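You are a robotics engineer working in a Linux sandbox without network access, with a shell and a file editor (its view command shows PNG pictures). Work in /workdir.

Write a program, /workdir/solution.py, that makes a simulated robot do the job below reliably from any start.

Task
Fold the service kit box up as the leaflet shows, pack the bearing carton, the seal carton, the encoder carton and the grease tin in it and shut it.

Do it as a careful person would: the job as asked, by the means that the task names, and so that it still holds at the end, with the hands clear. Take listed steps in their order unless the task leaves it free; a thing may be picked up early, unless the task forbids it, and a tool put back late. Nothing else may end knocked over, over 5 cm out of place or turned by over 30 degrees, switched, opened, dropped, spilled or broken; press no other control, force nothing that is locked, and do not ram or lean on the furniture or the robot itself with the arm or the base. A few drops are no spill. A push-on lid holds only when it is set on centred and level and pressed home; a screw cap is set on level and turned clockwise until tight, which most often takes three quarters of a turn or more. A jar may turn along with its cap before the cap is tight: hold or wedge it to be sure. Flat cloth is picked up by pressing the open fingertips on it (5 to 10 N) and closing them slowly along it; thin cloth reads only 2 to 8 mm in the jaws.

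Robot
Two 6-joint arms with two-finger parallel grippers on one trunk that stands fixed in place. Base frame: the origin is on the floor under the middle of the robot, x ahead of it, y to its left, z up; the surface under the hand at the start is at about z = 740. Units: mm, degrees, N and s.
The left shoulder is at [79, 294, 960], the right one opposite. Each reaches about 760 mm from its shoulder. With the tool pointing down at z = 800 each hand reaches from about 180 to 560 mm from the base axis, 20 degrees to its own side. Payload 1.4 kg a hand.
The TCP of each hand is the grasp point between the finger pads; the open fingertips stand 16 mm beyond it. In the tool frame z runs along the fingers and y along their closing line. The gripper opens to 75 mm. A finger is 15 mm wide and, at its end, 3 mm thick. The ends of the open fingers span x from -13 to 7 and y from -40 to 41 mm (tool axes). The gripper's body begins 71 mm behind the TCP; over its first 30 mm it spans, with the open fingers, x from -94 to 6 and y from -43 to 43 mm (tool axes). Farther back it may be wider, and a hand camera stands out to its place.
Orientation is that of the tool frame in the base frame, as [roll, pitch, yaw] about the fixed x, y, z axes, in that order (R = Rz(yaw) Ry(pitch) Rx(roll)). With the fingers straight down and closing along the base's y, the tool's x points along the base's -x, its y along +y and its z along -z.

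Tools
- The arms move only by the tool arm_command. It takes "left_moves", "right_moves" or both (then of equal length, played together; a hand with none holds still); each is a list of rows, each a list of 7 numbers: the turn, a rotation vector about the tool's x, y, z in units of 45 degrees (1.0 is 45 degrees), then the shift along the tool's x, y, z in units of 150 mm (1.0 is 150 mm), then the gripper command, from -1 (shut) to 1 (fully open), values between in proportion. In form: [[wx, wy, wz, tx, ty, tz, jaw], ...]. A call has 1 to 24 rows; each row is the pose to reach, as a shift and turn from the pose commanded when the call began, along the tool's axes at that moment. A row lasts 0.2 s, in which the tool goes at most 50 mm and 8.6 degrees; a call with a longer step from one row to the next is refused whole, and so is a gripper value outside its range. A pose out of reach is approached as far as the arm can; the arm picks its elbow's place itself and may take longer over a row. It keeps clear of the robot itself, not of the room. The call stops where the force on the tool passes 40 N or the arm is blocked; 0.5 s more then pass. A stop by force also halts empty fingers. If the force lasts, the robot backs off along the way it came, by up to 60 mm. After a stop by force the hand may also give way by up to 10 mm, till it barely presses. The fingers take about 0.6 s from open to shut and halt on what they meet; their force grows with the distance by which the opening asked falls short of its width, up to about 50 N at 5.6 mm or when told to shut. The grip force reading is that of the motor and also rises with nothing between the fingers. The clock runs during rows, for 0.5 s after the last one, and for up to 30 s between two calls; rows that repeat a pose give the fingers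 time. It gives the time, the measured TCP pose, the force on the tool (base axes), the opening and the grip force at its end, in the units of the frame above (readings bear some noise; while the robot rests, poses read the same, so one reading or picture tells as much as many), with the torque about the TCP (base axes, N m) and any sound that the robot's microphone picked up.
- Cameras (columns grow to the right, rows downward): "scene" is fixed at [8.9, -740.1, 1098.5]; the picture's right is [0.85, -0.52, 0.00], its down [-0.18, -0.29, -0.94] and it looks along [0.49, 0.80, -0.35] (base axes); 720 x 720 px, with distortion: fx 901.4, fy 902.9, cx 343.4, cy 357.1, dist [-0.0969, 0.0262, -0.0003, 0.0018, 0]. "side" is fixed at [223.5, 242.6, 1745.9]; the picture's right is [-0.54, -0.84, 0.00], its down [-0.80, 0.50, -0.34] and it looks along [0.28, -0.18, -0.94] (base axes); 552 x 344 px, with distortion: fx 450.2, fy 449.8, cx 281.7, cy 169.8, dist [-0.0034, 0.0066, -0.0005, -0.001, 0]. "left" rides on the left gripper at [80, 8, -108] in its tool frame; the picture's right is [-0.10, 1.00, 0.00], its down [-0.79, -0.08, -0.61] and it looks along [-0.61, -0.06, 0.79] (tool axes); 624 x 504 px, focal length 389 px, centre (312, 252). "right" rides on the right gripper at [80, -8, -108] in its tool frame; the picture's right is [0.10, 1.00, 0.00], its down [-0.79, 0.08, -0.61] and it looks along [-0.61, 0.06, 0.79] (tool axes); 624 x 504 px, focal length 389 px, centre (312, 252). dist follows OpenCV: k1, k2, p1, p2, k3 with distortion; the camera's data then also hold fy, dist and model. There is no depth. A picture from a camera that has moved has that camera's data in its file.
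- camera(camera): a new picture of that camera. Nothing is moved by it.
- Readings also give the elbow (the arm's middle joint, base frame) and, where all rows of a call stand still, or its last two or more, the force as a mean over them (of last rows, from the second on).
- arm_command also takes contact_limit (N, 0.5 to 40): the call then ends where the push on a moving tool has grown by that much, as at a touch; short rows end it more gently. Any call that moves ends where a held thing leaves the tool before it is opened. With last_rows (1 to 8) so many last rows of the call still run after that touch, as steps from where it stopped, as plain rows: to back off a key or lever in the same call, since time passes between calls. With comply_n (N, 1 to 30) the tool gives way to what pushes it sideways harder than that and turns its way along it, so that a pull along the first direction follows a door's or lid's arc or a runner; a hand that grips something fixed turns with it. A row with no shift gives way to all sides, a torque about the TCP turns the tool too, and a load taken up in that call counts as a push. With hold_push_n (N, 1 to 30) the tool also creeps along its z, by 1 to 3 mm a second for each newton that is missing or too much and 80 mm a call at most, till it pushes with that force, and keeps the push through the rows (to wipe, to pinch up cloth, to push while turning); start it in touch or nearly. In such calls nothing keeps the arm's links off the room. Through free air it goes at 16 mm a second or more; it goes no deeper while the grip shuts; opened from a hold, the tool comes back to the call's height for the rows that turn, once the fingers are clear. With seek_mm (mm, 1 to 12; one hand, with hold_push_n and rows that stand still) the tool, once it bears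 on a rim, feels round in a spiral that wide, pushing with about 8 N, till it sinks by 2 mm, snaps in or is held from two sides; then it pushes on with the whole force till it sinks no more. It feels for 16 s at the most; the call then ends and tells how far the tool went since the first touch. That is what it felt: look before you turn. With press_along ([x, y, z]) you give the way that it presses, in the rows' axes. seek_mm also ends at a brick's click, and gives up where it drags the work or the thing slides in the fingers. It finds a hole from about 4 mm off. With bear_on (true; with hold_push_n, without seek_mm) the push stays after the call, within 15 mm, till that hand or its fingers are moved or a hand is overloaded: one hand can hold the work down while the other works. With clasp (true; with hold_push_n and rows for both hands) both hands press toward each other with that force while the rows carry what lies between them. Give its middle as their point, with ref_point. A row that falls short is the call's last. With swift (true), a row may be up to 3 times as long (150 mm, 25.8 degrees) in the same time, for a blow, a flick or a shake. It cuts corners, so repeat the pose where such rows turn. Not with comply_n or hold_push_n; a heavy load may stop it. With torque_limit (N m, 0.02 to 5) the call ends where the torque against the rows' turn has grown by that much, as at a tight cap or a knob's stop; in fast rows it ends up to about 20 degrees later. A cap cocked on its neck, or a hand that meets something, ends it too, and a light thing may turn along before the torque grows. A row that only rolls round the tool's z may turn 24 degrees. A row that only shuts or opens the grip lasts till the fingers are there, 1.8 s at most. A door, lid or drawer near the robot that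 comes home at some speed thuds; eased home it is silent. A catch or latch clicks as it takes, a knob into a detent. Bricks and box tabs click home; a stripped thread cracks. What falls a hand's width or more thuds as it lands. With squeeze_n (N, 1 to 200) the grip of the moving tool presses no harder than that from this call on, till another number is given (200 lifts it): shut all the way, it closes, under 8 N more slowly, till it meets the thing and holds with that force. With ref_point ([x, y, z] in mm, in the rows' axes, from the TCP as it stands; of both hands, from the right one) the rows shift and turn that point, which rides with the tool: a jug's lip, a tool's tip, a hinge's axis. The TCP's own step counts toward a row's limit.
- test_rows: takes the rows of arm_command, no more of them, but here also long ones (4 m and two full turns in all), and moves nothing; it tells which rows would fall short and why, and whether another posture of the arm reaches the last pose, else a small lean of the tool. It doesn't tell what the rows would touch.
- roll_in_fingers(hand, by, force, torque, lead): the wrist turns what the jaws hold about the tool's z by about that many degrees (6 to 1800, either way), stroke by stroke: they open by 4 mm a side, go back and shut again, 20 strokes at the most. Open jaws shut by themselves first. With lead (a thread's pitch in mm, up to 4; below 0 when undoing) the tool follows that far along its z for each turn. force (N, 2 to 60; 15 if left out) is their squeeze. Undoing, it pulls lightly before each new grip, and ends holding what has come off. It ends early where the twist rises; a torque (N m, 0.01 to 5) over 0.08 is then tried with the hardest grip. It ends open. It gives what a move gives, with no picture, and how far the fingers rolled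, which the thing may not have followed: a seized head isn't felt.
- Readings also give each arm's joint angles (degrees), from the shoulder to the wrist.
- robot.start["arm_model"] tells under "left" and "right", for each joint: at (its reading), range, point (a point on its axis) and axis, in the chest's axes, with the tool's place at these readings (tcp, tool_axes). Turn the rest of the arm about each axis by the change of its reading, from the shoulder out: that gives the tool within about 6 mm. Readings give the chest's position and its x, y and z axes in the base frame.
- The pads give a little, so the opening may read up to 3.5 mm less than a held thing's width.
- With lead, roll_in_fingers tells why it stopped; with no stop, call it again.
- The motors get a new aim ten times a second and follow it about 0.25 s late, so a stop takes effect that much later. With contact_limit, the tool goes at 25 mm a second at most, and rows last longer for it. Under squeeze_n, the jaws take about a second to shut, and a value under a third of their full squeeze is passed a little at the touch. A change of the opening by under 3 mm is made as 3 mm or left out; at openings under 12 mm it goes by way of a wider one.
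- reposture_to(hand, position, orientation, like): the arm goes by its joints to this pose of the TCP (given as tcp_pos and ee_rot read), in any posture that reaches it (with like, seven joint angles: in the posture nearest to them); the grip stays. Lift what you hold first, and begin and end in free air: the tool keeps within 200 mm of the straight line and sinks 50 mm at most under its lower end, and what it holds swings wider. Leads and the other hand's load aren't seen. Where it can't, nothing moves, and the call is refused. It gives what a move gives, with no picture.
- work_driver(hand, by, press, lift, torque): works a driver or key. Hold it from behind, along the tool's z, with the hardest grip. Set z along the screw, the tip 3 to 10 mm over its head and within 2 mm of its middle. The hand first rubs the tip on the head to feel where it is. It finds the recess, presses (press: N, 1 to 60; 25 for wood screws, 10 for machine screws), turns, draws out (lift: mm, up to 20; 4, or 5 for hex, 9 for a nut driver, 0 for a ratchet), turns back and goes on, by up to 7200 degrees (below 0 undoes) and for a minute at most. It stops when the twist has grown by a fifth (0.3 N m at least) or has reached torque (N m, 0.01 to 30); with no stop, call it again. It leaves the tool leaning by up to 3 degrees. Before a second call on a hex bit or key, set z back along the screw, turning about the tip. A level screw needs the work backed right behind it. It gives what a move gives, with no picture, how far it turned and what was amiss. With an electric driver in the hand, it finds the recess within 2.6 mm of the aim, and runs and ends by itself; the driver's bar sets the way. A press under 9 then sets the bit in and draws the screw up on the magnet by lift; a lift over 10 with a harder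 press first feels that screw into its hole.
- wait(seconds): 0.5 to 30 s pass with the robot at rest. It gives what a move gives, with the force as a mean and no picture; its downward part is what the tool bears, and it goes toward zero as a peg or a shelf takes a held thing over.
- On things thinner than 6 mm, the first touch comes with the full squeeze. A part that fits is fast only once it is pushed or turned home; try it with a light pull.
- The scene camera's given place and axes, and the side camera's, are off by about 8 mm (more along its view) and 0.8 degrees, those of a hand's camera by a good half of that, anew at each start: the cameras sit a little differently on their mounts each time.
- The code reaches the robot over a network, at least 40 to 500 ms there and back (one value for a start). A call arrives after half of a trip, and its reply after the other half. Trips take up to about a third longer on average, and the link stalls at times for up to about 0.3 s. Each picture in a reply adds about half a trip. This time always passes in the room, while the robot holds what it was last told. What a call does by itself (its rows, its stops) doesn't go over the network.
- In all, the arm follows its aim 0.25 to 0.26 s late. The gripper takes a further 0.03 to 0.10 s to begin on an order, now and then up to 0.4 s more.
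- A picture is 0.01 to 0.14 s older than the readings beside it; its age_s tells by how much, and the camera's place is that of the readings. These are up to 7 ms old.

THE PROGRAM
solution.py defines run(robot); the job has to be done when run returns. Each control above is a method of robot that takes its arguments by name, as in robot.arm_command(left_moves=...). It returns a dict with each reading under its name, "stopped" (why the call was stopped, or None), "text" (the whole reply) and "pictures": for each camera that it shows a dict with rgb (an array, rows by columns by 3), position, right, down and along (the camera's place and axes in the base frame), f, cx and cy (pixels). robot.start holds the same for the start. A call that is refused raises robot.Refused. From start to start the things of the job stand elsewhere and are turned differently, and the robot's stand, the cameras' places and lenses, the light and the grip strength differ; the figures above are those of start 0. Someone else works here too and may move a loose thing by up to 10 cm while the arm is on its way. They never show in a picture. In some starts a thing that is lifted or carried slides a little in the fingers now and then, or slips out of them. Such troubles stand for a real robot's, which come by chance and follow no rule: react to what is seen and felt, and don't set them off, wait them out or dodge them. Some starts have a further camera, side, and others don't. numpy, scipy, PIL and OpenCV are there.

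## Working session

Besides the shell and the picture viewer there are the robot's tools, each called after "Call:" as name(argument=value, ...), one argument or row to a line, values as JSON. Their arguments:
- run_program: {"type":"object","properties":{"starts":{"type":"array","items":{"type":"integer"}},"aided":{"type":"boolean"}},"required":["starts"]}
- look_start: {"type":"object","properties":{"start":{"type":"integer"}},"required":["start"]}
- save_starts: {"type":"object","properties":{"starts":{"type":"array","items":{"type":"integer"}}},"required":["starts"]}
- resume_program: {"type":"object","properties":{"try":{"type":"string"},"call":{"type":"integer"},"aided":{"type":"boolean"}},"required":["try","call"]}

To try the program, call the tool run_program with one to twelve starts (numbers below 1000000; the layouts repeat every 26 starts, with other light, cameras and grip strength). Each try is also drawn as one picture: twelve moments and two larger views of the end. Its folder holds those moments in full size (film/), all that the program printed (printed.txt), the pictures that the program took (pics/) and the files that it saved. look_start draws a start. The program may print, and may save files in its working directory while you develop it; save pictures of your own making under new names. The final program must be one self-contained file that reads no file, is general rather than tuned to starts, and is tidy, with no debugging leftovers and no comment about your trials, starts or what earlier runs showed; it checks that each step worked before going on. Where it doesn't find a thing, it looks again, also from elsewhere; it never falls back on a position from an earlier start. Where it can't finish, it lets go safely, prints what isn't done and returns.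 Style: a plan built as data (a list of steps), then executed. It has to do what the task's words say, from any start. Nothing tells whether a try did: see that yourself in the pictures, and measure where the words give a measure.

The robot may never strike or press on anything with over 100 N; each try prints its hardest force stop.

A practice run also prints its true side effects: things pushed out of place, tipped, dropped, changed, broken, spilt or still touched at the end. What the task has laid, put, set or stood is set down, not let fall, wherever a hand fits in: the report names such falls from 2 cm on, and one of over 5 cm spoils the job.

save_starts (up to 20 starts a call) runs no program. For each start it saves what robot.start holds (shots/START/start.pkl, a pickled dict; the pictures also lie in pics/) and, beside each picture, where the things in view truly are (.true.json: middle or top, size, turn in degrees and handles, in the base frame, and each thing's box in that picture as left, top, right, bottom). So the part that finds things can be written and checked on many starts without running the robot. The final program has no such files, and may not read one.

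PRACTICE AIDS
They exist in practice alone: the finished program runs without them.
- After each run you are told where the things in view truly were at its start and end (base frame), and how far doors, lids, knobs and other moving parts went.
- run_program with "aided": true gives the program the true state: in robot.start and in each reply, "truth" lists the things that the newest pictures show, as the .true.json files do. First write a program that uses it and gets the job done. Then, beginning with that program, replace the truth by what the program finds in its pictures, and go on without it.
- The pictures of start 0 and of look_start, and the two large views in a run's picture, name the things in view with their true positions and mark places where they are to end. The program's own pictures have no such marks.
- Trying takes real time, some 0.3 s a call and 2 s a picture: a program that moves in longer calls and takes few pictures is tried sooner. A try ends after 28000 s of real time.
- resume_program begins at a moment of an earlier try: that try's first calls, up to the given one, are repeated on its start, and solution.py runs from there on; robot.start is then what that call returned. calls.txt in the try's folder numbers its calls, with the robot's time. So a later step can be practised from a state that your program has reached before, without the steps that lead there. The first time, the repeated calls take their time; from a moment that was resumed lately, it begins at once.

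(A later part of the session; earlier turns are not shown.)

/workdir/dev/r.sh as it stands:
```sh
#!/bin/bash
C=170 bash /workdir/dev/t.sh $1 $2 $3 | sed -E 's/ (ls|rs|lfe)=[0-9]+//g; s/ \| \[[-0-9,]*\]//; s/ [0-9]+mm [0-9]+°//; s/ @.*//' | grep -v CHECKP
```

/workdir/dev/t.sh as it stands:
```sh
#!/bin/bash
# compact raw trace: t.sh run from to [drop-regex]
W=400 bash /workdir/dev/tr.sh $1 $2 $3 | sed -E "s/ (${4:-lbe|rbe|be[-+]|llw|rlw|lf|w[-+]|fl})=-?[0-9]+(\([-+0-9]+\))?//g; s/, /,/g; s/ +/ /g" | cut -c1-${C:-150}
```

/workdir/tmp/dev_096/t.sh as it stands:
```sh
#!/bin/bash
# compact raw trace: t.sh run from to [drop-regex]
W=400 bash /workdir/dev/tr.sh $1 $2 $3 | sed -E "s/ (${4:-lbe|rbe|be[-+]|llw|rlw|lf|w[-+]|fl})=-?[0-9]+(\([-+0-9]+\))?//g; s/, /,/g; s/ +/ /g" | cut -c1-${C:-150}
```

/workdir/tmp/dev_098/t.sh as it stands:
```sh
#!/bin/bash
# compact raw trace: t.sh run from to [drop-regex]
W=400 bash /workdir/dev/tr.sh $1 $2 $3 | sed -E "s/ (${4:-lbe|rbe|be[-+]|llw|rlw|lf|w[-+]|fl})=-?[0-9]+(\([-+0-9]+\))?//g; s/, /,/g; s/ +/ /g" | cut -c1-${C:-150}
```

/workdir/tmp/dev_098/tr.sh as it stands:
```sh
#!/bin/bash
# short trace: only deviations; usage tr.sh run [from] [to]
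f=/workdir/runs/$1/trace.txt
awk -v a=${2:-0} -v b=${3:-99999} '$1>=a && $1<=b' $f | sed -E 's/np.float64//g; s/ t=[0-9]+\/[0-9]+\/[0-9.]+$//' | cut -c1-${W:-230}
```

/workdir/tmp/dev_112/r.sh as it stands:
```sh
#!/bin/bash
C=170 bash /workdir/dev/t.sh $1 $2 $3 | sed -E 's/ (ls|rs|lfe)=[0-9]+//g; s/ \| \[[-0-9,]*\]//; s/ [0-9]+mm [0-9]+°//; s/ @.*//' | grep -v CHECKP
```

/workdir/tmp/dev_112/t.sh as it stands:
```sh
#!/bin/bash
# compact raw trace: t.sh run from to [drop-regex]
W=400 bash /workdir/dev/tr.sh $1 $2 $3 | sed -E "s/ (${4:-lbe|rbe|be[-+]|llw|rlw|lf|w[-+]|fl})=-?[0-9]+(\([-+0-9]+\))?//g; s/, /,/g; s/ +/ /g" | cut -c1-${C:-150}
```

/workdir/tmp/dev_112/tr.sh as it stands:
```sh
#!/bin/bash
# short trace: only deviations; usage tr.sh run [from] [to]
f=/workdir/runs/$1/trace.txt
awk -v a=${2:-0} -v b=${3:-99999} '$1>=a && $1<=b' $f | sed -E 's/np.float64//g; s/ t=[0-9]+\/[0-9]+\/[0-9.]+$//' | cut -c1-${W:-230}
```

```bash
cd /workdir; for a in "113_start17 395 421" "113_start22 432 470" "113_start4 462 556" ; do bash dev/r.sh $a | grep -v -E "^[0-9]+ out" | sed 's/the commanded pose is now the measured one//; s/stopped in row//' | cut -c1-130; echo; done
```

```text
395 w62 out (1,32) in (-35,84) ph-55 w63 S0 [1,0,1] fw=86 wt=8 iw=51 rfe=89
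396 w59 out (5,27) in (-39,68) ph-42 w60 S1 [-3,0,3] fw=84 wt=12 iw=70 rfe=89
397 w54 out (9,22) in (-39,48) ph-29 w55 S1 [0,1,3] fw=83 wt=16 iw=94 rfe=91
398 w47 out (7,19) in (-38,31) ph-15 w47 S1 [-1,0,3] fw=89 wt=16 iw=113 rfe=89
399 w37 out (-2,19) in (-39,22) ph-5 w37 S1 [-2,-2,5] fw=90 wt=16 iw=121 rfe=90
400 !  1 (right hand): the held thing left the tool; 
401 w30 out (-3,17) in (-33,17) ph-1 w30 S2 [0,-2,7] fw=90 wt=23 iw=125 rfe=90
402 w25 out (-3,14) in (-29,15) ph-1 w26 S6 [2,-1,10] fw=90 wt=28 iw=126 rfe=90
403 w25 out (-2,9) in (-28,10) ph-1 w26 S6 [-2,-2,12] fw=90 wt=32 iw=125 rfe=90
404 leant out (-2,12) in (-28,13) ph-2 w26 S4 [-8,-4,2] fw=90 wt=33 iw=124 rfe=90
405 w0 s50 p0 out (-2,12) in (-10,12) ph-1 w8 S46 [-4,-2,5] fw=91 wt=56 iw=123 rfe=90
406 w0 s13 p0 out (-1,12) in (-10,12) ph-1 w9 S14 [-3,0,3] fw=90 wt=58 iw=121 rfe=90
407 w0 s13 p12 out (-2,11) in (-11,11) ph-1 w9 S14 [0,-1,15] fw=90 wt=59 iw=120 rfe=90
408 w0 s13 p22 out (-2,10) in (-11,10) ph-1 w9 S14 [0,-1,24] fw=90 wt=60 iw=119 rfe=90
409 w0 s13 p28 out (0,8) in (-9,8) ph-1 w9 S14 [-2,0,29] fw=90 wt=61 iw=119 rfe=90
410 w0 s13 p33 out (0,7) in (-9,7) ph-1 w9 S15 [-1,0,31] fw=90 wt=62 iw=118 rfe=90
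411 w15 s13 p28 out (2,9) in (-13,9) ph-3 w15 S0 [1,-2,27] fw=90 wt=69 iw=109 rfe=90
412 w15 s13 p33 out (1,7) in (-14,8) ph-3 w15 S0 [-2,-1,31] fw=90 wt=69 iw=109 rfe=90
413 w24 s13 p26 out (6,10) in (-18,11) ph-4 w24 S0 [-1,-4,26] fw=90 wt=69 iw=109 rfe=90
414 w0 s50 p0 out (-3,12) in (-12,13) ph-2 w9 S55 [-3,-2,3] fw=90 wt=70 iw=110 rfe=90
415 w0 s13 p22 out (-2,11) in (-11,12) ph-2 w9 S14 [4,-1,22] fw=90 wt=70 iw=110 rfe=90
416 w0 s13 p33 out (-1,8) in (-10,8) ph-3 w9 S14 [5,0,29] fw=90 wt=73 iw=108 rfe=90
417 ! heard: click,click
417 w15 s13 p28 out (1,9) in (-14,9) ph-3 w15 S0 [-1,-2,28] fw=90 wt=85 iw=95 rfe=90
421 look rs [[0,-2,0]] [(209,1),(284,0)] box 328,-78,-0 d(-8,3,-0.0) s-=89 s+=89 fe-=90 fe+=90 fr=90 to=85(-5) in=94(+6) 
421 == pinch wing+ [('left',[(250,-1,-10),52],3.1)]

432 w66 out (1,41) in (-25,101) ph-67 w66 S1 [-1,-6,2] iw=41 fw=90 rfe=91
433 w62 out (2,29) in (-35,81) ph-55 w63 S1 [-1,-2,2] wt=4 iw=54 fw=90 rfe=91
434 w59 out (5,26) in (-39,66) ph-42 w59 S0 [-2,-1,2] wt=8 iw=71 fw=90 rfe=90
435 w54 out (10,21) in (-38,46) ph-28 w54 S1 [0,0,2] wt=11 iw=96 fw=90 rfe=90
436 w47 out (9,19) in (-36,31) ph-15 w47 S1 [-5,-2,4] wt=11 iw=116 fw=90 rfe=91
437 w37 out (2,22) in (-33,25) ph-5 w35 S3 [-2,-2,6] wt=15 iw=121 fw=90 rfe=90
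438 w30 out (1,21) in (-31,22) ph-1 w32 S8 [-3,-6,12] wt=21 iw=121 fw=90 rfe=90
439 w30 out (1,21) in (-30,21) ph-0 w31 S5 [0,-4,11] wt=23 iw=121 fw=90 rfe=90
440 !  1 (right hand): the held thing left the tool; 
441 w30 out (2,17) in (-26,17) ph0 w28 S5 [-4,-5,12] wt=23 iw=126 fw=90 rfe=90
442 w25 out (2,14) in (-23,14) ph0 w26 S7 [2,-2,14] wt=29 iw=126 fw=90 rfe=90
443 w25 out (3,6) in (-23,6) ph0 w26 S6 [-1,-4,11] wt=35 iw=124 fw=90 rfe=90
444 !  5 (right hand): the held thing left the tool; 
445 !  1 (right hand): the held thing left the tool; 
446 leant out (6,14) in (-19,14) ph0 w25 S4 [-7,-4,2] wt=33 iw=124 fw=90 rfe=90
447 w0 s50 p0 out (6,13) in (-3,13) ph2 w8 S53 [-3,-2,1] wt=56 iw=124 fw=91 rfe=90
448 w0 s13 p0 out (6,13) in (-4,13) ph2 w9 S14 [-6,-4,3] wt=58 iw=121 fw=90 rfe=90
449 w0 s13 p12 out (6,13) in (-3,12) ph2 w9 S14 [0,-2,14] wt=60 iw=120 fw=90 rfe=90
450 w0 s13 p22 out (5,12) in (-4,12) ph2 w9 S13 [-2,-3,24] wt=60 iw=119 fw=90 rfe=90
451 w0 s13 p28 out (7,9) in (-2,9) ph2 w9 S14 [-4,-3,28] wt=62 iw=118 fw=90 rfe=90
452 w0 s13 p33 out (8,9) in (-1,8) ph2 w9 S14 [0,-1,32] wt=64 iw=116 fw=90 rfe=90
453 w15 s13 p28 out (6,11) in (-8,11) ph0 w15 S0 [-1,-3,28] wt=69 iw=107 fw=90 rfe=91
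454 w15 s13 p33 out (7,10) in (-8,10) ph0 w15 S0 [0,-1,31] wt=69 iw=107 fw=90 rfe=91
455 w24 s13 p26 out (12,14) in (-12,14) ph-0 w24 S0 [-1,-4,28] wt=69 iw=107 fw=90 rfe=91
456 w0 s50 p0 out (4,15) in (-5,15) ph-0 w8 S54 [1,-3,4] wt=70 iw=111 fw=90 rfe=90
457 w0 s13 p22 out (4,14) in (-5,14) ph-0 w9 S14 [0,-3,23] wt=69 iw=111 fw=90 rfe=90
458 w0 s13 p33 out (6,11) in (-3,11) ph0 w9 S14 [0,-2,31] wt=71 iw=109 fw=90 rfe=90
459 ! heard: click,click
459 w15 s13 p28 out (6,12) in (-9,12) ph-1 w15 S0 [1,-4,28] wt=87 iw=93 fw=90 rfe=90
463 look rs [[3,4,0]] [(165,11),(239,1)] box 352,-78,0 d(-7,-1,0.0) s-=89 s+=89 fe-=90 fe+=90 fr=90 to=85(-5) in=94(+6) 
463 awkward pinch wing+ 3.8 to [430. -40.] 30.0
463 slide right side- (0,-1,15) 0.1
466 look r [[-1,1,-1]] [(131,0)] box 352,-79,0 d(-7,-2,0.5) s-=89 s+=89 fe-=90 fe+=90 fr=90 to=85(-5) in=94(+6) 

463 w66 out (-2,43) in (-30,102) ph-65 w66 S0 [0,3,0] rfe=91 fw=89 wt=48 iw=2
464 w66 out (-2,42) in (-29,102) ph-65 w66 S0 [0,2,1] rfe=92 fw=89 wt=48 iw=2
465 w66 out (-0,40) in (-27,100) ph-66 w66 S0 [0,1,3] rfe=90 fw=88 wt=48 iw=2
466 w62 out (2,31) in (-34,82) ph-55 w63 S0 [1,2,1] rfe=90 fw=82 wt=58 iw=3
467 w59 out (6,28) in (-38,68) ph-42 w60 S0 [-1,2,0] rfe=90 fw=80 wt=73 iw=7
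468 w54 out (9,24) in (-39,50) ph-29 w54 S1 [-1,-1,3] rfe=92 fw=80 wt=91 iw=12
469 w47 out (2,29) in (-43,43) ph-17 w47 S3 [-2,2,8] rfe=97 fw=86 wt=86 iw=22
470 w47 out (2,28) in (-43,41) ph-16 w47 S2 [-3,1,9] rfe=98 fw=86 wt=86 iw=24
471 w47 out (2,26) in (-43,39) ph-16 w47 S1 [-3,1,9] rfe=98 fw=87 wt=83 iw=30
472 !  2 (left hand): the held thing left the tool; 
473 w37 out (-1,7) in (-38,10) ph-4 w37 S1 [2,1,2] rfe=90 fw=88 wt=97 iw=51
474 w30 out (-2,7) in (-31,7) ph-1 w29 S2 [-1,3,2] rfe=90 fw=89 wt=97 iw=59
475 !  1 (left hand): the held thing left the tool; 
476 w25 out (-3,5) in (-28,5) ph-1 w25 S2 [0,3,3] rfe=90 fw=89 wt=89 iw=73
477 leant out (-0,9) in (-26,10) ph-1 w25 S2 [-8,4,1] rfe=90 fw=89 wt=90 iw=71
478 w0 s50 p0 out (-0,10) in (-16,10) ph-1 w16 S44 [-6,2,3] rfe=90 fw=89 wt=75 iw=95
479 w0 s13 p0 out (0,10) in (-16,10) ph-1 w16 S17 [-3,1,3] rfe=90 fw=89 wt=74 iw=97
480 w0 s13 p12 out (0,8) in (-16,9) ph-1 w16 S17 [-7,2,12] rfe=90 fw=89 wt=74 iw=97
481 w0 s13 p22 out (0,7) in (-16,7) ph-1 w16 S16 [-2,0,22] rfe=90 fw=89 wt=74 iw=97
482 w0 s13 p28 out (1,5) in (-15,5) ph-1 w16 S16 [-4,2,28] rfe=90 fw=89 wt=74 iw=97
483 w0 s13 p33 out (2,1) in (-14,2) ph-1 w16 S16 [-1,-2,29] rfe=90 fw=89 wt=74 iw=97
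484 w15 s13 p28 out (1,5) in (-15,5) ph-1 w16 S7 [-4,1,28] rfe=90 fw=89 wt=74 iw=97
485 w15 s13 p33 out (2,1) in (-14,2) ph-1 w16 S7 [1,-1,28] rfe=90 fw=89 wt=74 iw=97
486 w24 s13 p26 out (3,8) in (-20,9) ph-2 w24 S0 [-3,2,25] rfe=90 fw=89 wt=75 iw=96
487 w0 s50 p0 out (-1,12) in (-11,12) ph-1 w10 S34 [-3,1,4] rfe=90 fw=90 wt=70 iw=109
488 w0 s13 p22 out (-1,9) in (-11,9) ph-1 w10 S16 [0,1,22] rfe=90 fw=90 wt=70 iw=109
489 w0 s13 p33 out (1,3) in (-9,3) ph-1 w10 S16 [-3,2,30] rfe=90 fw=90 wt=70 iw=109
490 w15 s13 p28 out (1,9) in (-14,9) ph-2 w15 S0 [0,1,26] rfe=90 fw=90 wt=70 iw=109
491 w15 s13 p33 out (0,5) in (-15,6) ph-2 w15 S0 [-1,1,30] rfe=90 fw=90 wt=70 iw=109
499 look sslr fr,to,in [[2,-1,0],[2,-4,0]] [(398,1),(422,1),(76,0),(131,0)] box 386,0,180 d(-7,-2,-0.2) s-=86 s+=89 fe-=86 fe+=90 
499 == roll inner [('left',(40,-1,-8),3.4),('right',[15,20],1.4)]
501 look r [[0,-1,0]] [(81,3)] box 387,-0,180 d(-6,-2,0.3) s-=86 s+=89 fe-=86 fe+=90 fr=52 to=53(+19) in=62(-23) 
504 look l [[2,0,-1]] [(138,18)] box 387,-0,180 d(-6,-2,-0.5) s-=86 s+=87 fe-=86 fe+=90 fr=52 to=53(+19) in=62(-22) 
517 w66 out (-2,45) in (-27,105) ph-67 w66 S1 [-3,4,4] rfe=96 fw=91 wt=47 iw=57
518 w66 out (-1,41) in (-27,101) ph-67 w66 S1 [-1,2,2] rfe=95 fw=91 wt=47 iw=57
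519 w66 out (-1,39) in (-27,99) ph-67 w66 S0 [4,4,-3] rfe=95 fw=91 wt=47 iw=57
520 w62 out (2,26) in (-35,76) ph-54 w63 S0 [2,1,-1] rfe=90 fw=84 wt=47 iw=57
521 w59 out (10,22) in (-35,62) ph-42 w60 S1 [0,0,0] rfe=90 fw=68 wt=49 iw=57
522 w54 out (7,25) in (-40,52) ph-30 w54 S2 [1,1,4] rfe=97 fw=77 wt=38 iw=71
523 w47 out (2,29) in (-47,44) ph-18 w51 S21 [-4,3,8] rfe=108 fw=87 wt=20 iw=90
524 w47 out (2,28) in (-46,43) ph-17 w50 S16 [-2,3,8] rfe=107 fw=87 wt=20 iw=91
525 w47 out (2,28) in (-45,42) ph-17 w49 S12 [-2,1,9] rfe=105 fw=86 wt=22 iw=91
526 !  2 (left hand): the held thing left the tool; 
527 w37 out (6,-0) in (-30,1) ph-2 w36 S1 [-4,2,1] rfe=90 fw=87 wt=60 iw=89
528 !  1 (left hand): the held thing left the tool; 
529 w30 out (0,1) in (-30,1) ph0 w30 S2 [-5,4,2] rfe=90 fw=88 wt=62 iw=95
530 w25 out (0,1) in (-24,1) ph0 w25 S3 [-3,4,3] rfe=90 fw=89 wt=64 iw=99
531 leant out (-0,13) in (-25,13) ph-1 w25 S3 [2,0,-1] rfe=90 fw=89 wt=66 iw=95
532 w0 s50 p0 out (0,13) in (-8,13) ph-0 w8 S52 [-3,1,2] rfe=90 fw=90 wt=70 iw=110
533 w0 s13 p0 out (1,13) in (-8,13) ph-0 w9 S16 [-4,0,2] rfe=90 fw=90 wt=70 iw=110
534 w0 s13 p12 out (0,11) in (-9,12) ph-0 w9 S16 [-1,1,12] rfe=90 fw=90 wt=70 iw=110
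535 w0 s13 p22 out (1,10) in (-8,10) ph-0 w9 S17 [-2,0,23] rfe=90 fw=90 wt=71 iw=109
536 w0 s13 p28 out (2,8) in (-8,8) ph-0 w9 S15 [0,0,26] rfe=90 fw=90 wt=79 iw=101
537 ! heard: click,click
537 w0 s13 p33 out (3,4) in (-7,4) ph0 w9 S16 [0,0,30] rfe=90 fw=90 wt=81 iw=99
541 look ls [[-4,-1,0]] [(125,0),(381,0)] box 383,-1,179 d(-8,-2,0.3) s-=89 s+=89 fe-=90 fe+=90 fr=90 to=81(-3) in=98 
541 awkward pinch wing- 6.1 to [430. 0.] 150.0
541 slide right side+ (0,-1,15) 0.1
544 look r [[0,2,0]] [(84,0)] box 383,1,179 d(-8,0,0.4) s-=89 s+=89 fe-=90 fe+=90 fr=90 to=81(-3) in=98 
556 look rs [[-1,0,-1]] [(63,0),(496,0)] box 429,1,150 d(-5,-1,0.4) s-=89 s+=91 fe-=90 fe+=90 fr=90 to=81(-5) in=98 
556 == pinch wing- [('right',[(250,1,0),52],1.3)]
```

```bash
cd /workdir; bash dev/r.sh 113_start2 488 640 | sed 's/the commanded pose is now the measured one//; s/stopped in row//' | cut -c1-170; grep -n "@" runs/113_start2/trace.txt | awk '{print $1,$NF}' | sed -n '/:49[0-9] /,$p' | head -40 | tr '\n' ' '
```

```text
488 out (22,38) in (-8,106) ph-66 w75 S1 [0,-1,-2] fw=60 wt=13 iw=74 rfe=89
489 out (18,40) in (-11,109) ph-67 w75 S1 [1,0,0] fw=65 wt=13 iw=74 rfe=89
490 out (16,41) in (-13,110) ph-67 w75 S1 [-3,-2,2] fw=68 wt=13 iw=74 rfe=89
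491 out (13,42) in (-16,111) ph-67 w75 S0 [3,-1,-3] fw=72 wt=13 iw=74 rfe=89
492 out (8,45) in (-21,114) ph-67 w75 S0 [3,-2,-1] fw=79 wt=13 iw=72 rfe=89
493 out (6,43) in (-23,113) ph-67 w75 S0 [-1,-2,1] fw=81 wt=13 iw=71 rfe=89
494 w66 out (1,39) in (-25,100) ph-66 w66 S1 [-1,-2,0] fw=86 wt=12 iw=69 rfe=89
495 w62 out (5,26) in (-33,76) ph-53 w63 S0 [-2,-1,-2] fw=76 wt=12 iw=70 rfe=89
496 w59 out (6,28) in (-37,69) ph-43 w60 S1 [-2,-1,1] fw=80 wt=13 iw=73 rfe=89
497 w54 out (1,34) in (-45,63) ph-32 w55 S3 [-4,-2,7] fw=88 wt=11 iw=74 rfe=89
498 w54 out (0,34) in (-46,62) ph-31 w55 S3 [-1,-1,8] fw=89 wt=11 iw=74 rfe=90
499 w54 out (-0,33) in (-47,62) ph-31 w55 S3 [-2,-2,9] fw=90 wt=11 iw=74 rfe=90
500 w47 out (-5,42) in (-50,57) ph-18 w48 S8 [-2,-4,18] fw=94 wt=8 iw=77 rfe=141
501 w47 out (-5,41) in (-50,56) ph-18 w48 S8 [-3,-3,20] fw=94 wt=8 iw=77 rfe=141
502 w47 out (-5,40) in (-51,55) ph-17 w48 S8 [-4,-3,24] fw=95 wt=8 iw=78 rfe=141
503 w37 out (-8,48) in (-49,53) ph-8 w41 S20 [2,-2,27] fw=95 wt=7 iw=80 rfe=138
504 w37 out (-7,48) in (-48,53) ph-7 w41 S21 [-1,-4,26] fw=95 wt=8 iw=80 rfe=136
505 w37 out (-7,48) in (-48,52) ph-6 w41 S21 [1,0,25] fw=95 wt=9 iw=80 rfe=134
506 w30 out (-8,49) in (-49,51) ph-3 w41 S29 [-3,-6,28] fw=95 wt=8 iw=81 rfe=132
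507 w30 out (-8,51) in (-48,51) ph-0 w40 S29 [-2,-4,29] fw=95 wt=9 iw=82 rfe=128
507 TROUBLE roll inner the fingertip has slipped over the wall's top
510 ! left hand out of reach,approached as far as the arm can: row 10 (row 10: joint 4 at its end (1 is at the shoulder); short by 6.0 mm and 2.0 degrees)
520 look sslr fr,to,in [[-38,-18,0],[-94,-14,1]] [(110,52),(435,31),(162,0),(74,0)] box 418,109,9 d(11,-2,-1.4) s-=80 s+=81(+4) fe-=89 fe+=90(+4) fr=55 to=13(+14) in=74(-
520 awkward roll inner 20.0 to [380. 40.] 0.0
520 slide left side- (35,1,15) 0.1
523 look l [[1,1,0]] [(67,19)] box 417,108,9 d(10,-3,-1.3) s-=80 s+=81(+4) fe-=89 fe+=90(+4) fr=55 to=13(+14) in=74(-13) 
532 look ls [[3,1,0]] [(26,15),(104,0)] box 378,40,1 d(7,-3,-0.2) s-=86(-6) s+=81(+3) fe-=89 fe+=90(+4) fr=54 to=13(+13) in=74(-12) 
532 == roll inner [('right',(-40,1,-8),3.6),('left',[-15,45],3.6)]
534 look l [[-1,-2,0]] [(64,2)] box 378,42,1 d(7,-1,-0.4) s-=86(-6) s+=81(+3) fe-=89 fe+=90(+4) fr=54 to=13(+13) in=74(-12) 
536 !  9 (right hand): the force on the tool passed its limit at 40 N (the readings are from after the stop); the commanded pose is now the me
536 TROUBLE roll inner the right arm was stopped on its way
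548 look sslr fr,to,in [[-2,0,1],[-2,1,0]] [(142,2),(384,2),(143,2),(90,0)] box 379,42,1 d(8,-1,-0.3) s-=78 s+=81 fe-=89 fe+=90(+4) fr=54 to=13(+6) in=74(-4) 
548 == roll inner [('right',(-40,1,-8),3.8),('left',[-15,45],3.8)]
550 look l [[2,2,0]] [(72,3)] box 377,40,0 d(6,-3,-0.9) s-=78 s+=81 fe-=89 fe+=90(+4) fr=54 to=13(+6) in=74(-4) 
553 look r [[-2,0,-1]] [(70,6)] box 378,40,0 d(7,-3,-0.9) s-=78 s+=81 fe-=89 fe+=90(+4) fr=54 to=13(+6) in=74(-5) 
557 out (26,34) in (-6,102) ph-65 w75 S0 [5,-2,-3] fw=55 wt=13 iw=74 rfe=90
558 out (26,35) in (-6,103) ph-65 w75 S0 [0,0,0] fw=56 wt=13 iw=74 rfe=90
559 out (23,38) in (-8,106) ph-66 w75 S0 [-3,0,1] fw=61 wt=13 iw=74 rfe=90
560 out (20,40) in (-11,108) ph-66 w75 S0 [2,-2,-2] fw=64 wt=13 iw=74 rfe=90
561 out (17,41) in (-13,110) ph-66 w75 S0 [-1,0,0] fw=69 wt=13 iw=74 rfe=90
562 out (14,42) in (-16,111) ph-66 w75 S0 [4,-2,-3] fw=72 wt=13 iw=74 rfe=90
563 out (12,43) in (-18,112) ph-67 w75 S0 [1,-1,-1] fw=76 wt=13 iw=74 rfe=90
564 out (8,43) in (-21,112) ph-67 w75 S0 [2,-2,-1] fw=80 wt=13 iw=74 rfe=90
565 out (4,43) in (-25,112) ph-67 w75 S0 [2,-2,-1] fw=85 wt=13 iw=74 rfe=90
566 w66 out (0,42) in (-27,102) ph-66 w66 S0 [-2,-2,1] fw=91 wt=12 iw=71 rfe=93
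567 w66 out (0,38) in (-26,98) ph-66 w66 S1 [-2,-1,1] fw=91 wt=12 iw=71 rfe=92
568 w62 out (5,25) in (-32,76) ph-54 w63 S1 [2,-2,-1] fw=79 wt=12 iw=71 rfe=90
569 w59 out (7,24) in (-37,64) ph-42 w60 S0 [1,-1,0] fw=79 wt=14 iw=81 rfe=90
570 w54 out (4,30) in (-43,58) ph-31 w55 S2 [-5,-4,7] fw=85 wt=11 iw=84 rfe=90
571 w47 out (-1,37) in (-48,52) ph-19 w49 S11 [-4,-3,12] fw=92 wt=7 iw=87 rfe=106
572 w47 out (-1,36) in (-48,51) ph-18 w49 S10 [1,-1,13] fw=93 wt=8 iw=87 rfe=110
573 w47 out (-1,36) in (-47,51) ph-17 w49 S9 [-5,-4,16] fw=93 wt=8 iw=87 rfe=110
574 w37 out (-2,42) in (-48,48) ph-8 w46 S28 [-3,-7,23] fw=93 wt=7 iw=90 rfe=110
575 w37 out (-2,42) in (-48,47) ph-7 w46 S29 [-1,-6,26] fw=92 wt=5 iw=93 rfe=109
576 w37 out (-2,42) in (-46,46) ph-6 w44 S26 [0,-4,28] fw=92 wt=5 iw=96 rfe=108
577 w30 out (-2,42) in (-45,44) ph-3 w43 S30 [1,-5,30] fw=92 wt=5 iw=98 rfe=108
578 w30 out (-1,41) in (-44,42) ph-2 w43 S28 [-2,-5,30] fw=92 wt=5 iw=100 rfe=107
579 w30 out (-1,42) in (-43,42) ph-0 w42 S27 [0,-3,30] fw=91 wt=4 iw=103 rfe=106
580 w25 out (1,38) in (-38,38) ph1 w39 S27 [3,-1,33] fw=91 wt=4 iw=106 rfe=104
581 w25 out (0,38) in (-37,38) ph1 w37 S28 [-1,-4,33] fw=91 wt=3 iw=108 rfe=104
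582 !  1 (right hand): the force on the tool passed its limit at 40 N (the readings are from after the stop); the commanded pose is now the me
582 TROUBLE roll inner  1 (right hand): the force on the tool passed its limit at 40 N (the readings are from after the stop); the commanded pose is now the
586 ! heard: thud
594 look sslr fr,to,in [[0,0,0],[0,0,0]] LOST box 378,40,0 d(5,315,9.1) s-=85(-6) s+=85 fe-=88 fe+=88(+5) fr=51(+3) to=20 in=74(-5) 
594 TROUBLE roll inner the box does not look as it should
606 look sslr fr,to,in [[0,0,0],[0,0,0]] LOST box 378,40,0 d(5,315,9.1) s-=85(-6) s+=85 fe-=88 fe+=88(+5) fr=51(+3) to=20 in=74(-5) 
606 TROUBLE roll inner the box does not look as it should
618 look sslr fr,to,in [[0,0,0],[0,0,0]] LOST box 378,40,0 d(5,315,9.1) s-=85(-6) s+=85 fe-=88 fe+=88(+5) fr=51(+3) to=20 in=74(-5) 
618 TROUBLE roll inner the box does not look as it should
630 look sslr fr,to,in [[0,0,0],[0,0,0]] LOST box 378,40,0 d(5,315,9.1) s-=85(-6) s+=85 fe-=88 fe+=88(+5) fr=51(+3) to=20 in=74(-5) 
630 TROUBLE roll inner the box does not look as it should
636 LEFT ['roll inner','pinch wing+','fold wing+','pinch wing-','fold wing-','pinch flap','fold flap','peel back','raise back','pack encoder carton','pack grease tin','pa
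238:490 @362,94,-2 239:491 @362,94,-2 240:492 @362,94,-2 241:493 @362,94,-2 243:494 @362,94,-2 244:495 @362,94,-2 245:496 @362,94,-2 246:497 @362,94,-2 247:498 @362,95,-2 248:499 @362,95,-2 249:500 @362,95,-2 250:501 @362,95,-2 251:502 @362,95,-2 252:503 @362,95,-2 253:504 @361,96,-2 254:505 @361,96,-2 255:506 @361,96,-2 256:507 @361,96,-2 272:557 @371,43,1 273:558 @371,43,1 274:559 @371,43,1 275:560 @371,43,1 276:561 @371,43,1 277:562 @371,43,1 278:563 @371,43,1 279:564 @371,43,1 280:565 @371,43,1 282:566 @371,43,1 283:567 @371,43,1 284:568 @371,43,1 285:569 @371,43,1 286:570 @371,43,1 287:571 @371,43,1 288:572 @371,43,1 289:573 @371,43,1 290:574 @371,43,1 291:575 @371,43,1 292:576 @371,43,1 293:577 @370,43,1 294:578 @370,44,2 
```

View /workdir/runs/113_start2/film.png

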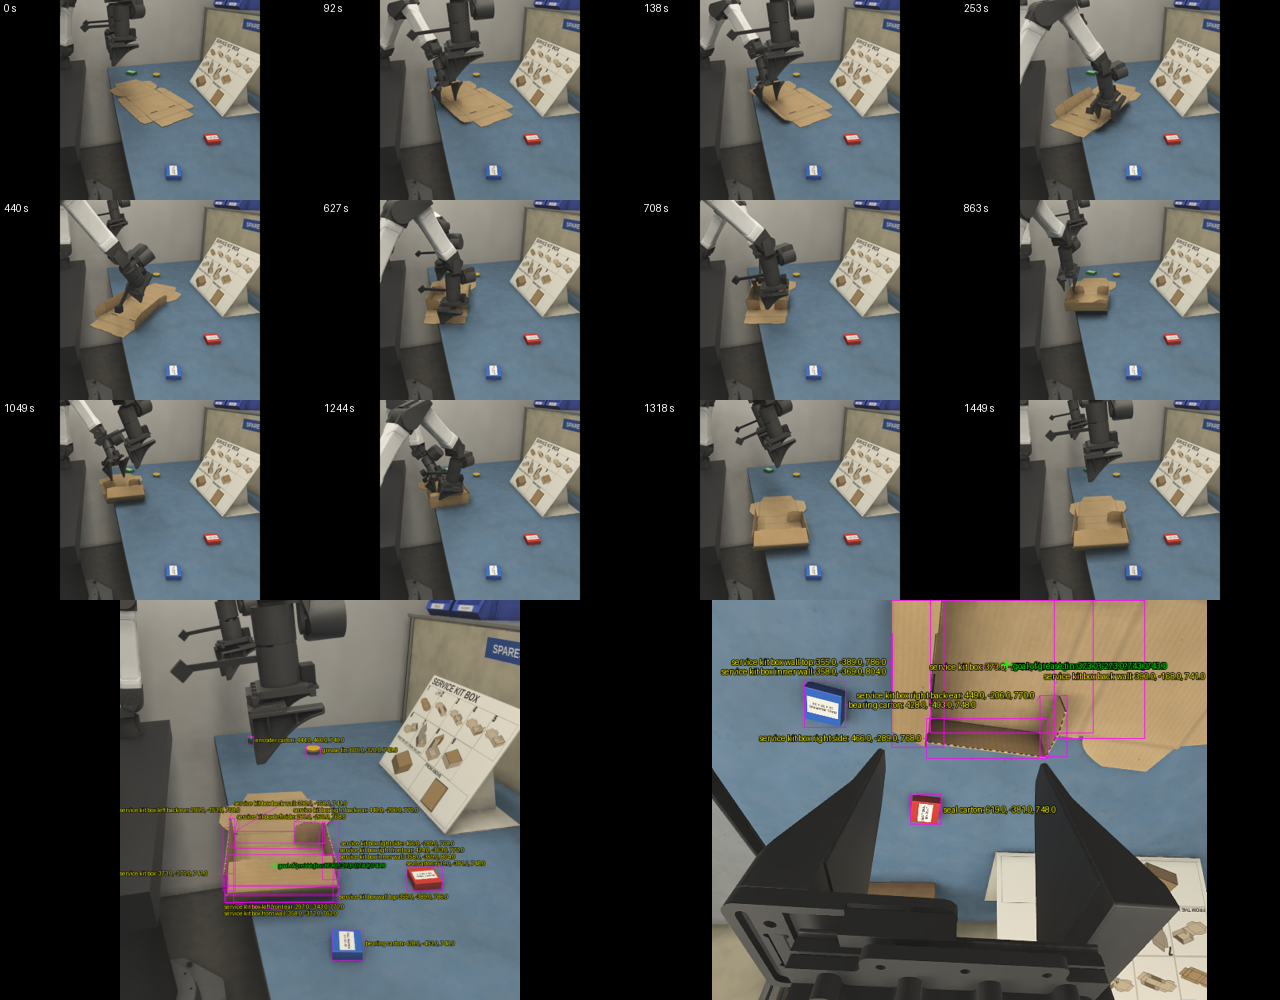

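```bash
cd /workdir; C=170 bash dev/t.sh 113_start0 542 602 | sed -E 's/ (ls|rs|lfe|rfe|lbe|rbe|fw|wt|iw|rlw)=[0-9]+//g; s/ \| \[[-0-9,]*\]//; s/ (s.|fe.|be.|fr|to|in|w\+)=[0-9]+(\([-+0-9]*\))?//g' | cut -c1-130;  C=170 bash dev/t.sh 113_start5 644 725 | sed -E 's/ (ls|rs|lfe|rfe|lbe|rbe|fw|wt|iw|rlw|llw)=[0-9]+//g; s/ \| \[[-0-9,]*\]//; s/ (s.|fe.|be.|fr|to|in|w.)=[0-9]+(\([-+0-9]*\))?//g' | cut -c1-130
```

```text
542 look rs [[-6,2,-1]] [(151,5),(299,3)] box 510,-79,15 d(-10,-3,0.3) 
542 == pinch wing- [('left',[(228,1,15),40],1.1)]
545 look l [[2,0,1]] [(176,0)] box 509,-80,15 d(-11,-4,0.4) 
552 touch out (49,-3) in (-4,-2) ph-2 w52 S0 [0,-3,7] 22mm 3° @520,-76,15
554 roll out (46,-5) in (8,-3) ph-2 w38 S13 [-5,-1,16] 55mm 9° @520,-76,15
555 roll out (14,5) in (5,-1) ph32 w10 S0 [0,-5,12] 51mm 8° @519,-75,15
558 look l w- [[1,-1,0]] [(124,0),(346,2)] box 509,-78,16 d(-10,-3,0.8) 
558 == pinch wing- [('left',[(228,1,15),40],1.0)]
560 look l [[0,0,0]] [(153,0)] box 509,-77,16 d(-10,-2,0.9) 
567 touch out (52,-4) in (-6,-2) ph-1 w58 S0 [-5,2,9] 21mm 2° @519,-75,15
569 roll out (46,-5) in (7,-3) ph-2 w39 S13 [-4,0,17] 56mm 9° @519,-75,16
570 roll out (18,7) in (5,-1) ph31 w15 S0 [-6,-2,15] 49mm 8° @518,-75,15
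573 look l w- [[2,0,0]] [(134,0),(348,2)] box 507,-77,16 d(-11,-3,0.8) 
573 == pinch wing- [('left',[(228,1,15),40],1.0)]
575 look l [[0,0,0]] [(167,0)] box 507,-77,16 d(-11,-3,0.8) 
581 touch out (51,-3) in (-4,-2) ph-2 w55 S0 [-2,-2,7] 22mm 2° @517,-74,16
583 roll out (46,-5) in (7,-3) ph-2 w39 S11 [-3,0,17] 55mm 9° @517,-74,16
584 roll out (14,5) in (4,-1) ph32 w11 S0 [-4,-2,14] 48mm 7° @516,-74,15
587 look l w- [[3,-2,0]] [(132,0),(349,1)] box 505,-76,16 d(-10,-3,-0.1) 
587 == pinch wing- [('left',[(228,1,15),40],1.7)]
589 look l [[0,0,0]] [(206,0)] box 504,-75,16 d(-11,-2,-0.1) 
596 touch out (53,-3) in (-7,-2) ph-1 w60 S0 [-2,-4,8] 22mm 3° @515,-73,16
598 roll out (46,-5) in (3,-3) ph-2 w43 S15 [-3,1,18] 56mm 9° @514,-73,16
599 roll out (34,21) in (0,-0) ph32 w40 S14 [-6,-4,16] 57mm 9° @514,-73,16
602 look l w- [[0,0,0]] [(137,0),(345,1)] box 504,-75,16 d(-10,-3,0.0) 
602 == pinch wing- [('left',[(228,1,15),40],1.5)]
644 look l w- [[-12,-8,0]] [(164,2),(345,8)] box 501,51,41 d(-5,-1,0.1) 
644 CHECKPOINT 644
644 == pinch flap [('left',[(30,-1,15),40],2.6)]
646 look l [[-2,-1,0]] [(72,0)] box 501,52,41 d(-5,0,-0.1) 
653 touch out (54,-1) in (-2,-2) ph1 w56 S0 [-3,0,5] 16mm 3° @506,51,41
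655 roll out (48,-3) in (30,-3) ph-0 w18 S0 [3,0,9] 34mm 7° @502,54,41
656 roll out (24,-1) in (24,-1) ph33 w0 S39 [-4,5,8] 47mm 10° @504,50,41
659 look l fl [[8,0,0]] [(62,0),(341,4)] box 499,50,42 d(-5,-0,0.7) 
659 == pinch flap [('left',[(30,-1,15),40],3.0)]
661 look l [[0,1,0]] [(67,0)] box 499,49,42 d(-5,-1,0.5) 
668 touch out (46,-1) in (-1,-2) ph1 w47 S0 [-4,3,4] 13mm 2° @504,50,41
671 look l fl [[1,-1,0]] [(72,0),(341,4)] box 499,49,42 d(-5,-1,-0.3) 
671 == pinch flap [('left',[(30,-1,15),40],3.1)]
673 look l [[-1,-1,0]] [(73,0)] box 499,51,42 d(-5,1,-0.2) 
680 touch out (52,-1) in (-5,-2) ph1 w56 S0 [2,0,1] 13mm 2° @505,49,42
682 roll out (48,-4) in (17,-3) ph-1 w30 S6 [4,-1,8] 35mm 7° @503,51,42
683 roll out (20,-2) in (20,-2) ph33 w0 S42 [-4,4,7] 46mm 10° @502,52,42
686 look l fl [[3,-2,0]] [(60,0),(343,3)] box 497,52,42 d(-5,0,0.2) 
686 == pinch flap [('left',[(30,-1,15),40],3.9)]
688 look l [[1,1,0]] [(68,0)] box 497,51,42 d(-5,-1,0.2) 
695 touch out (56,-1) in (-4,-2) ph1 w59 S0 [-4,4,0] 14mm 3° @503,50,42
696 ! left hand out of reach,approached as far as the arm can: row 4 (row 4: the arm would meet the robot's body; short by 6.0 mm 
697 TROUBLE pinch flap a pose was out of reach
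709 look sslr fl [[1,6,-1],[0,8,0]] [(354,3),(377,2),(281,0),(143,0)] box 501,45,42 d(-6,0,0.2) 
709 == pinch flap [('left',[(30,-1,15),40],4.4)]
711 look l [[0,0,0]] [(78,0)] box 502,46,42 d(-5,1,0.5) 
717 touch out (53,-5) in (-5,-3) ph-1 w58 S0 [-5,3,8] 10mm 2° @506,46,42
719 roll out (47,-6) in (4,-4) ph-3 w43 S15 [1,0,16] 42mm 8° @505,47,42
720 roll out (36,20) in (2,-2) ph33 w40 S16 [-4,6,17] 50mm 11° @506,47,42
723 look l fl [[0,-2,0]] [(56,0),(348,3)] box 501,46,42 d(-5,0,0.3) 
723 == pinch flap [('left',[(30,-1,15),40],4.7)]
725 look l [[0,0,0]] [(63,0)] box 501,47,42 d(-5,1,0.5) 
```

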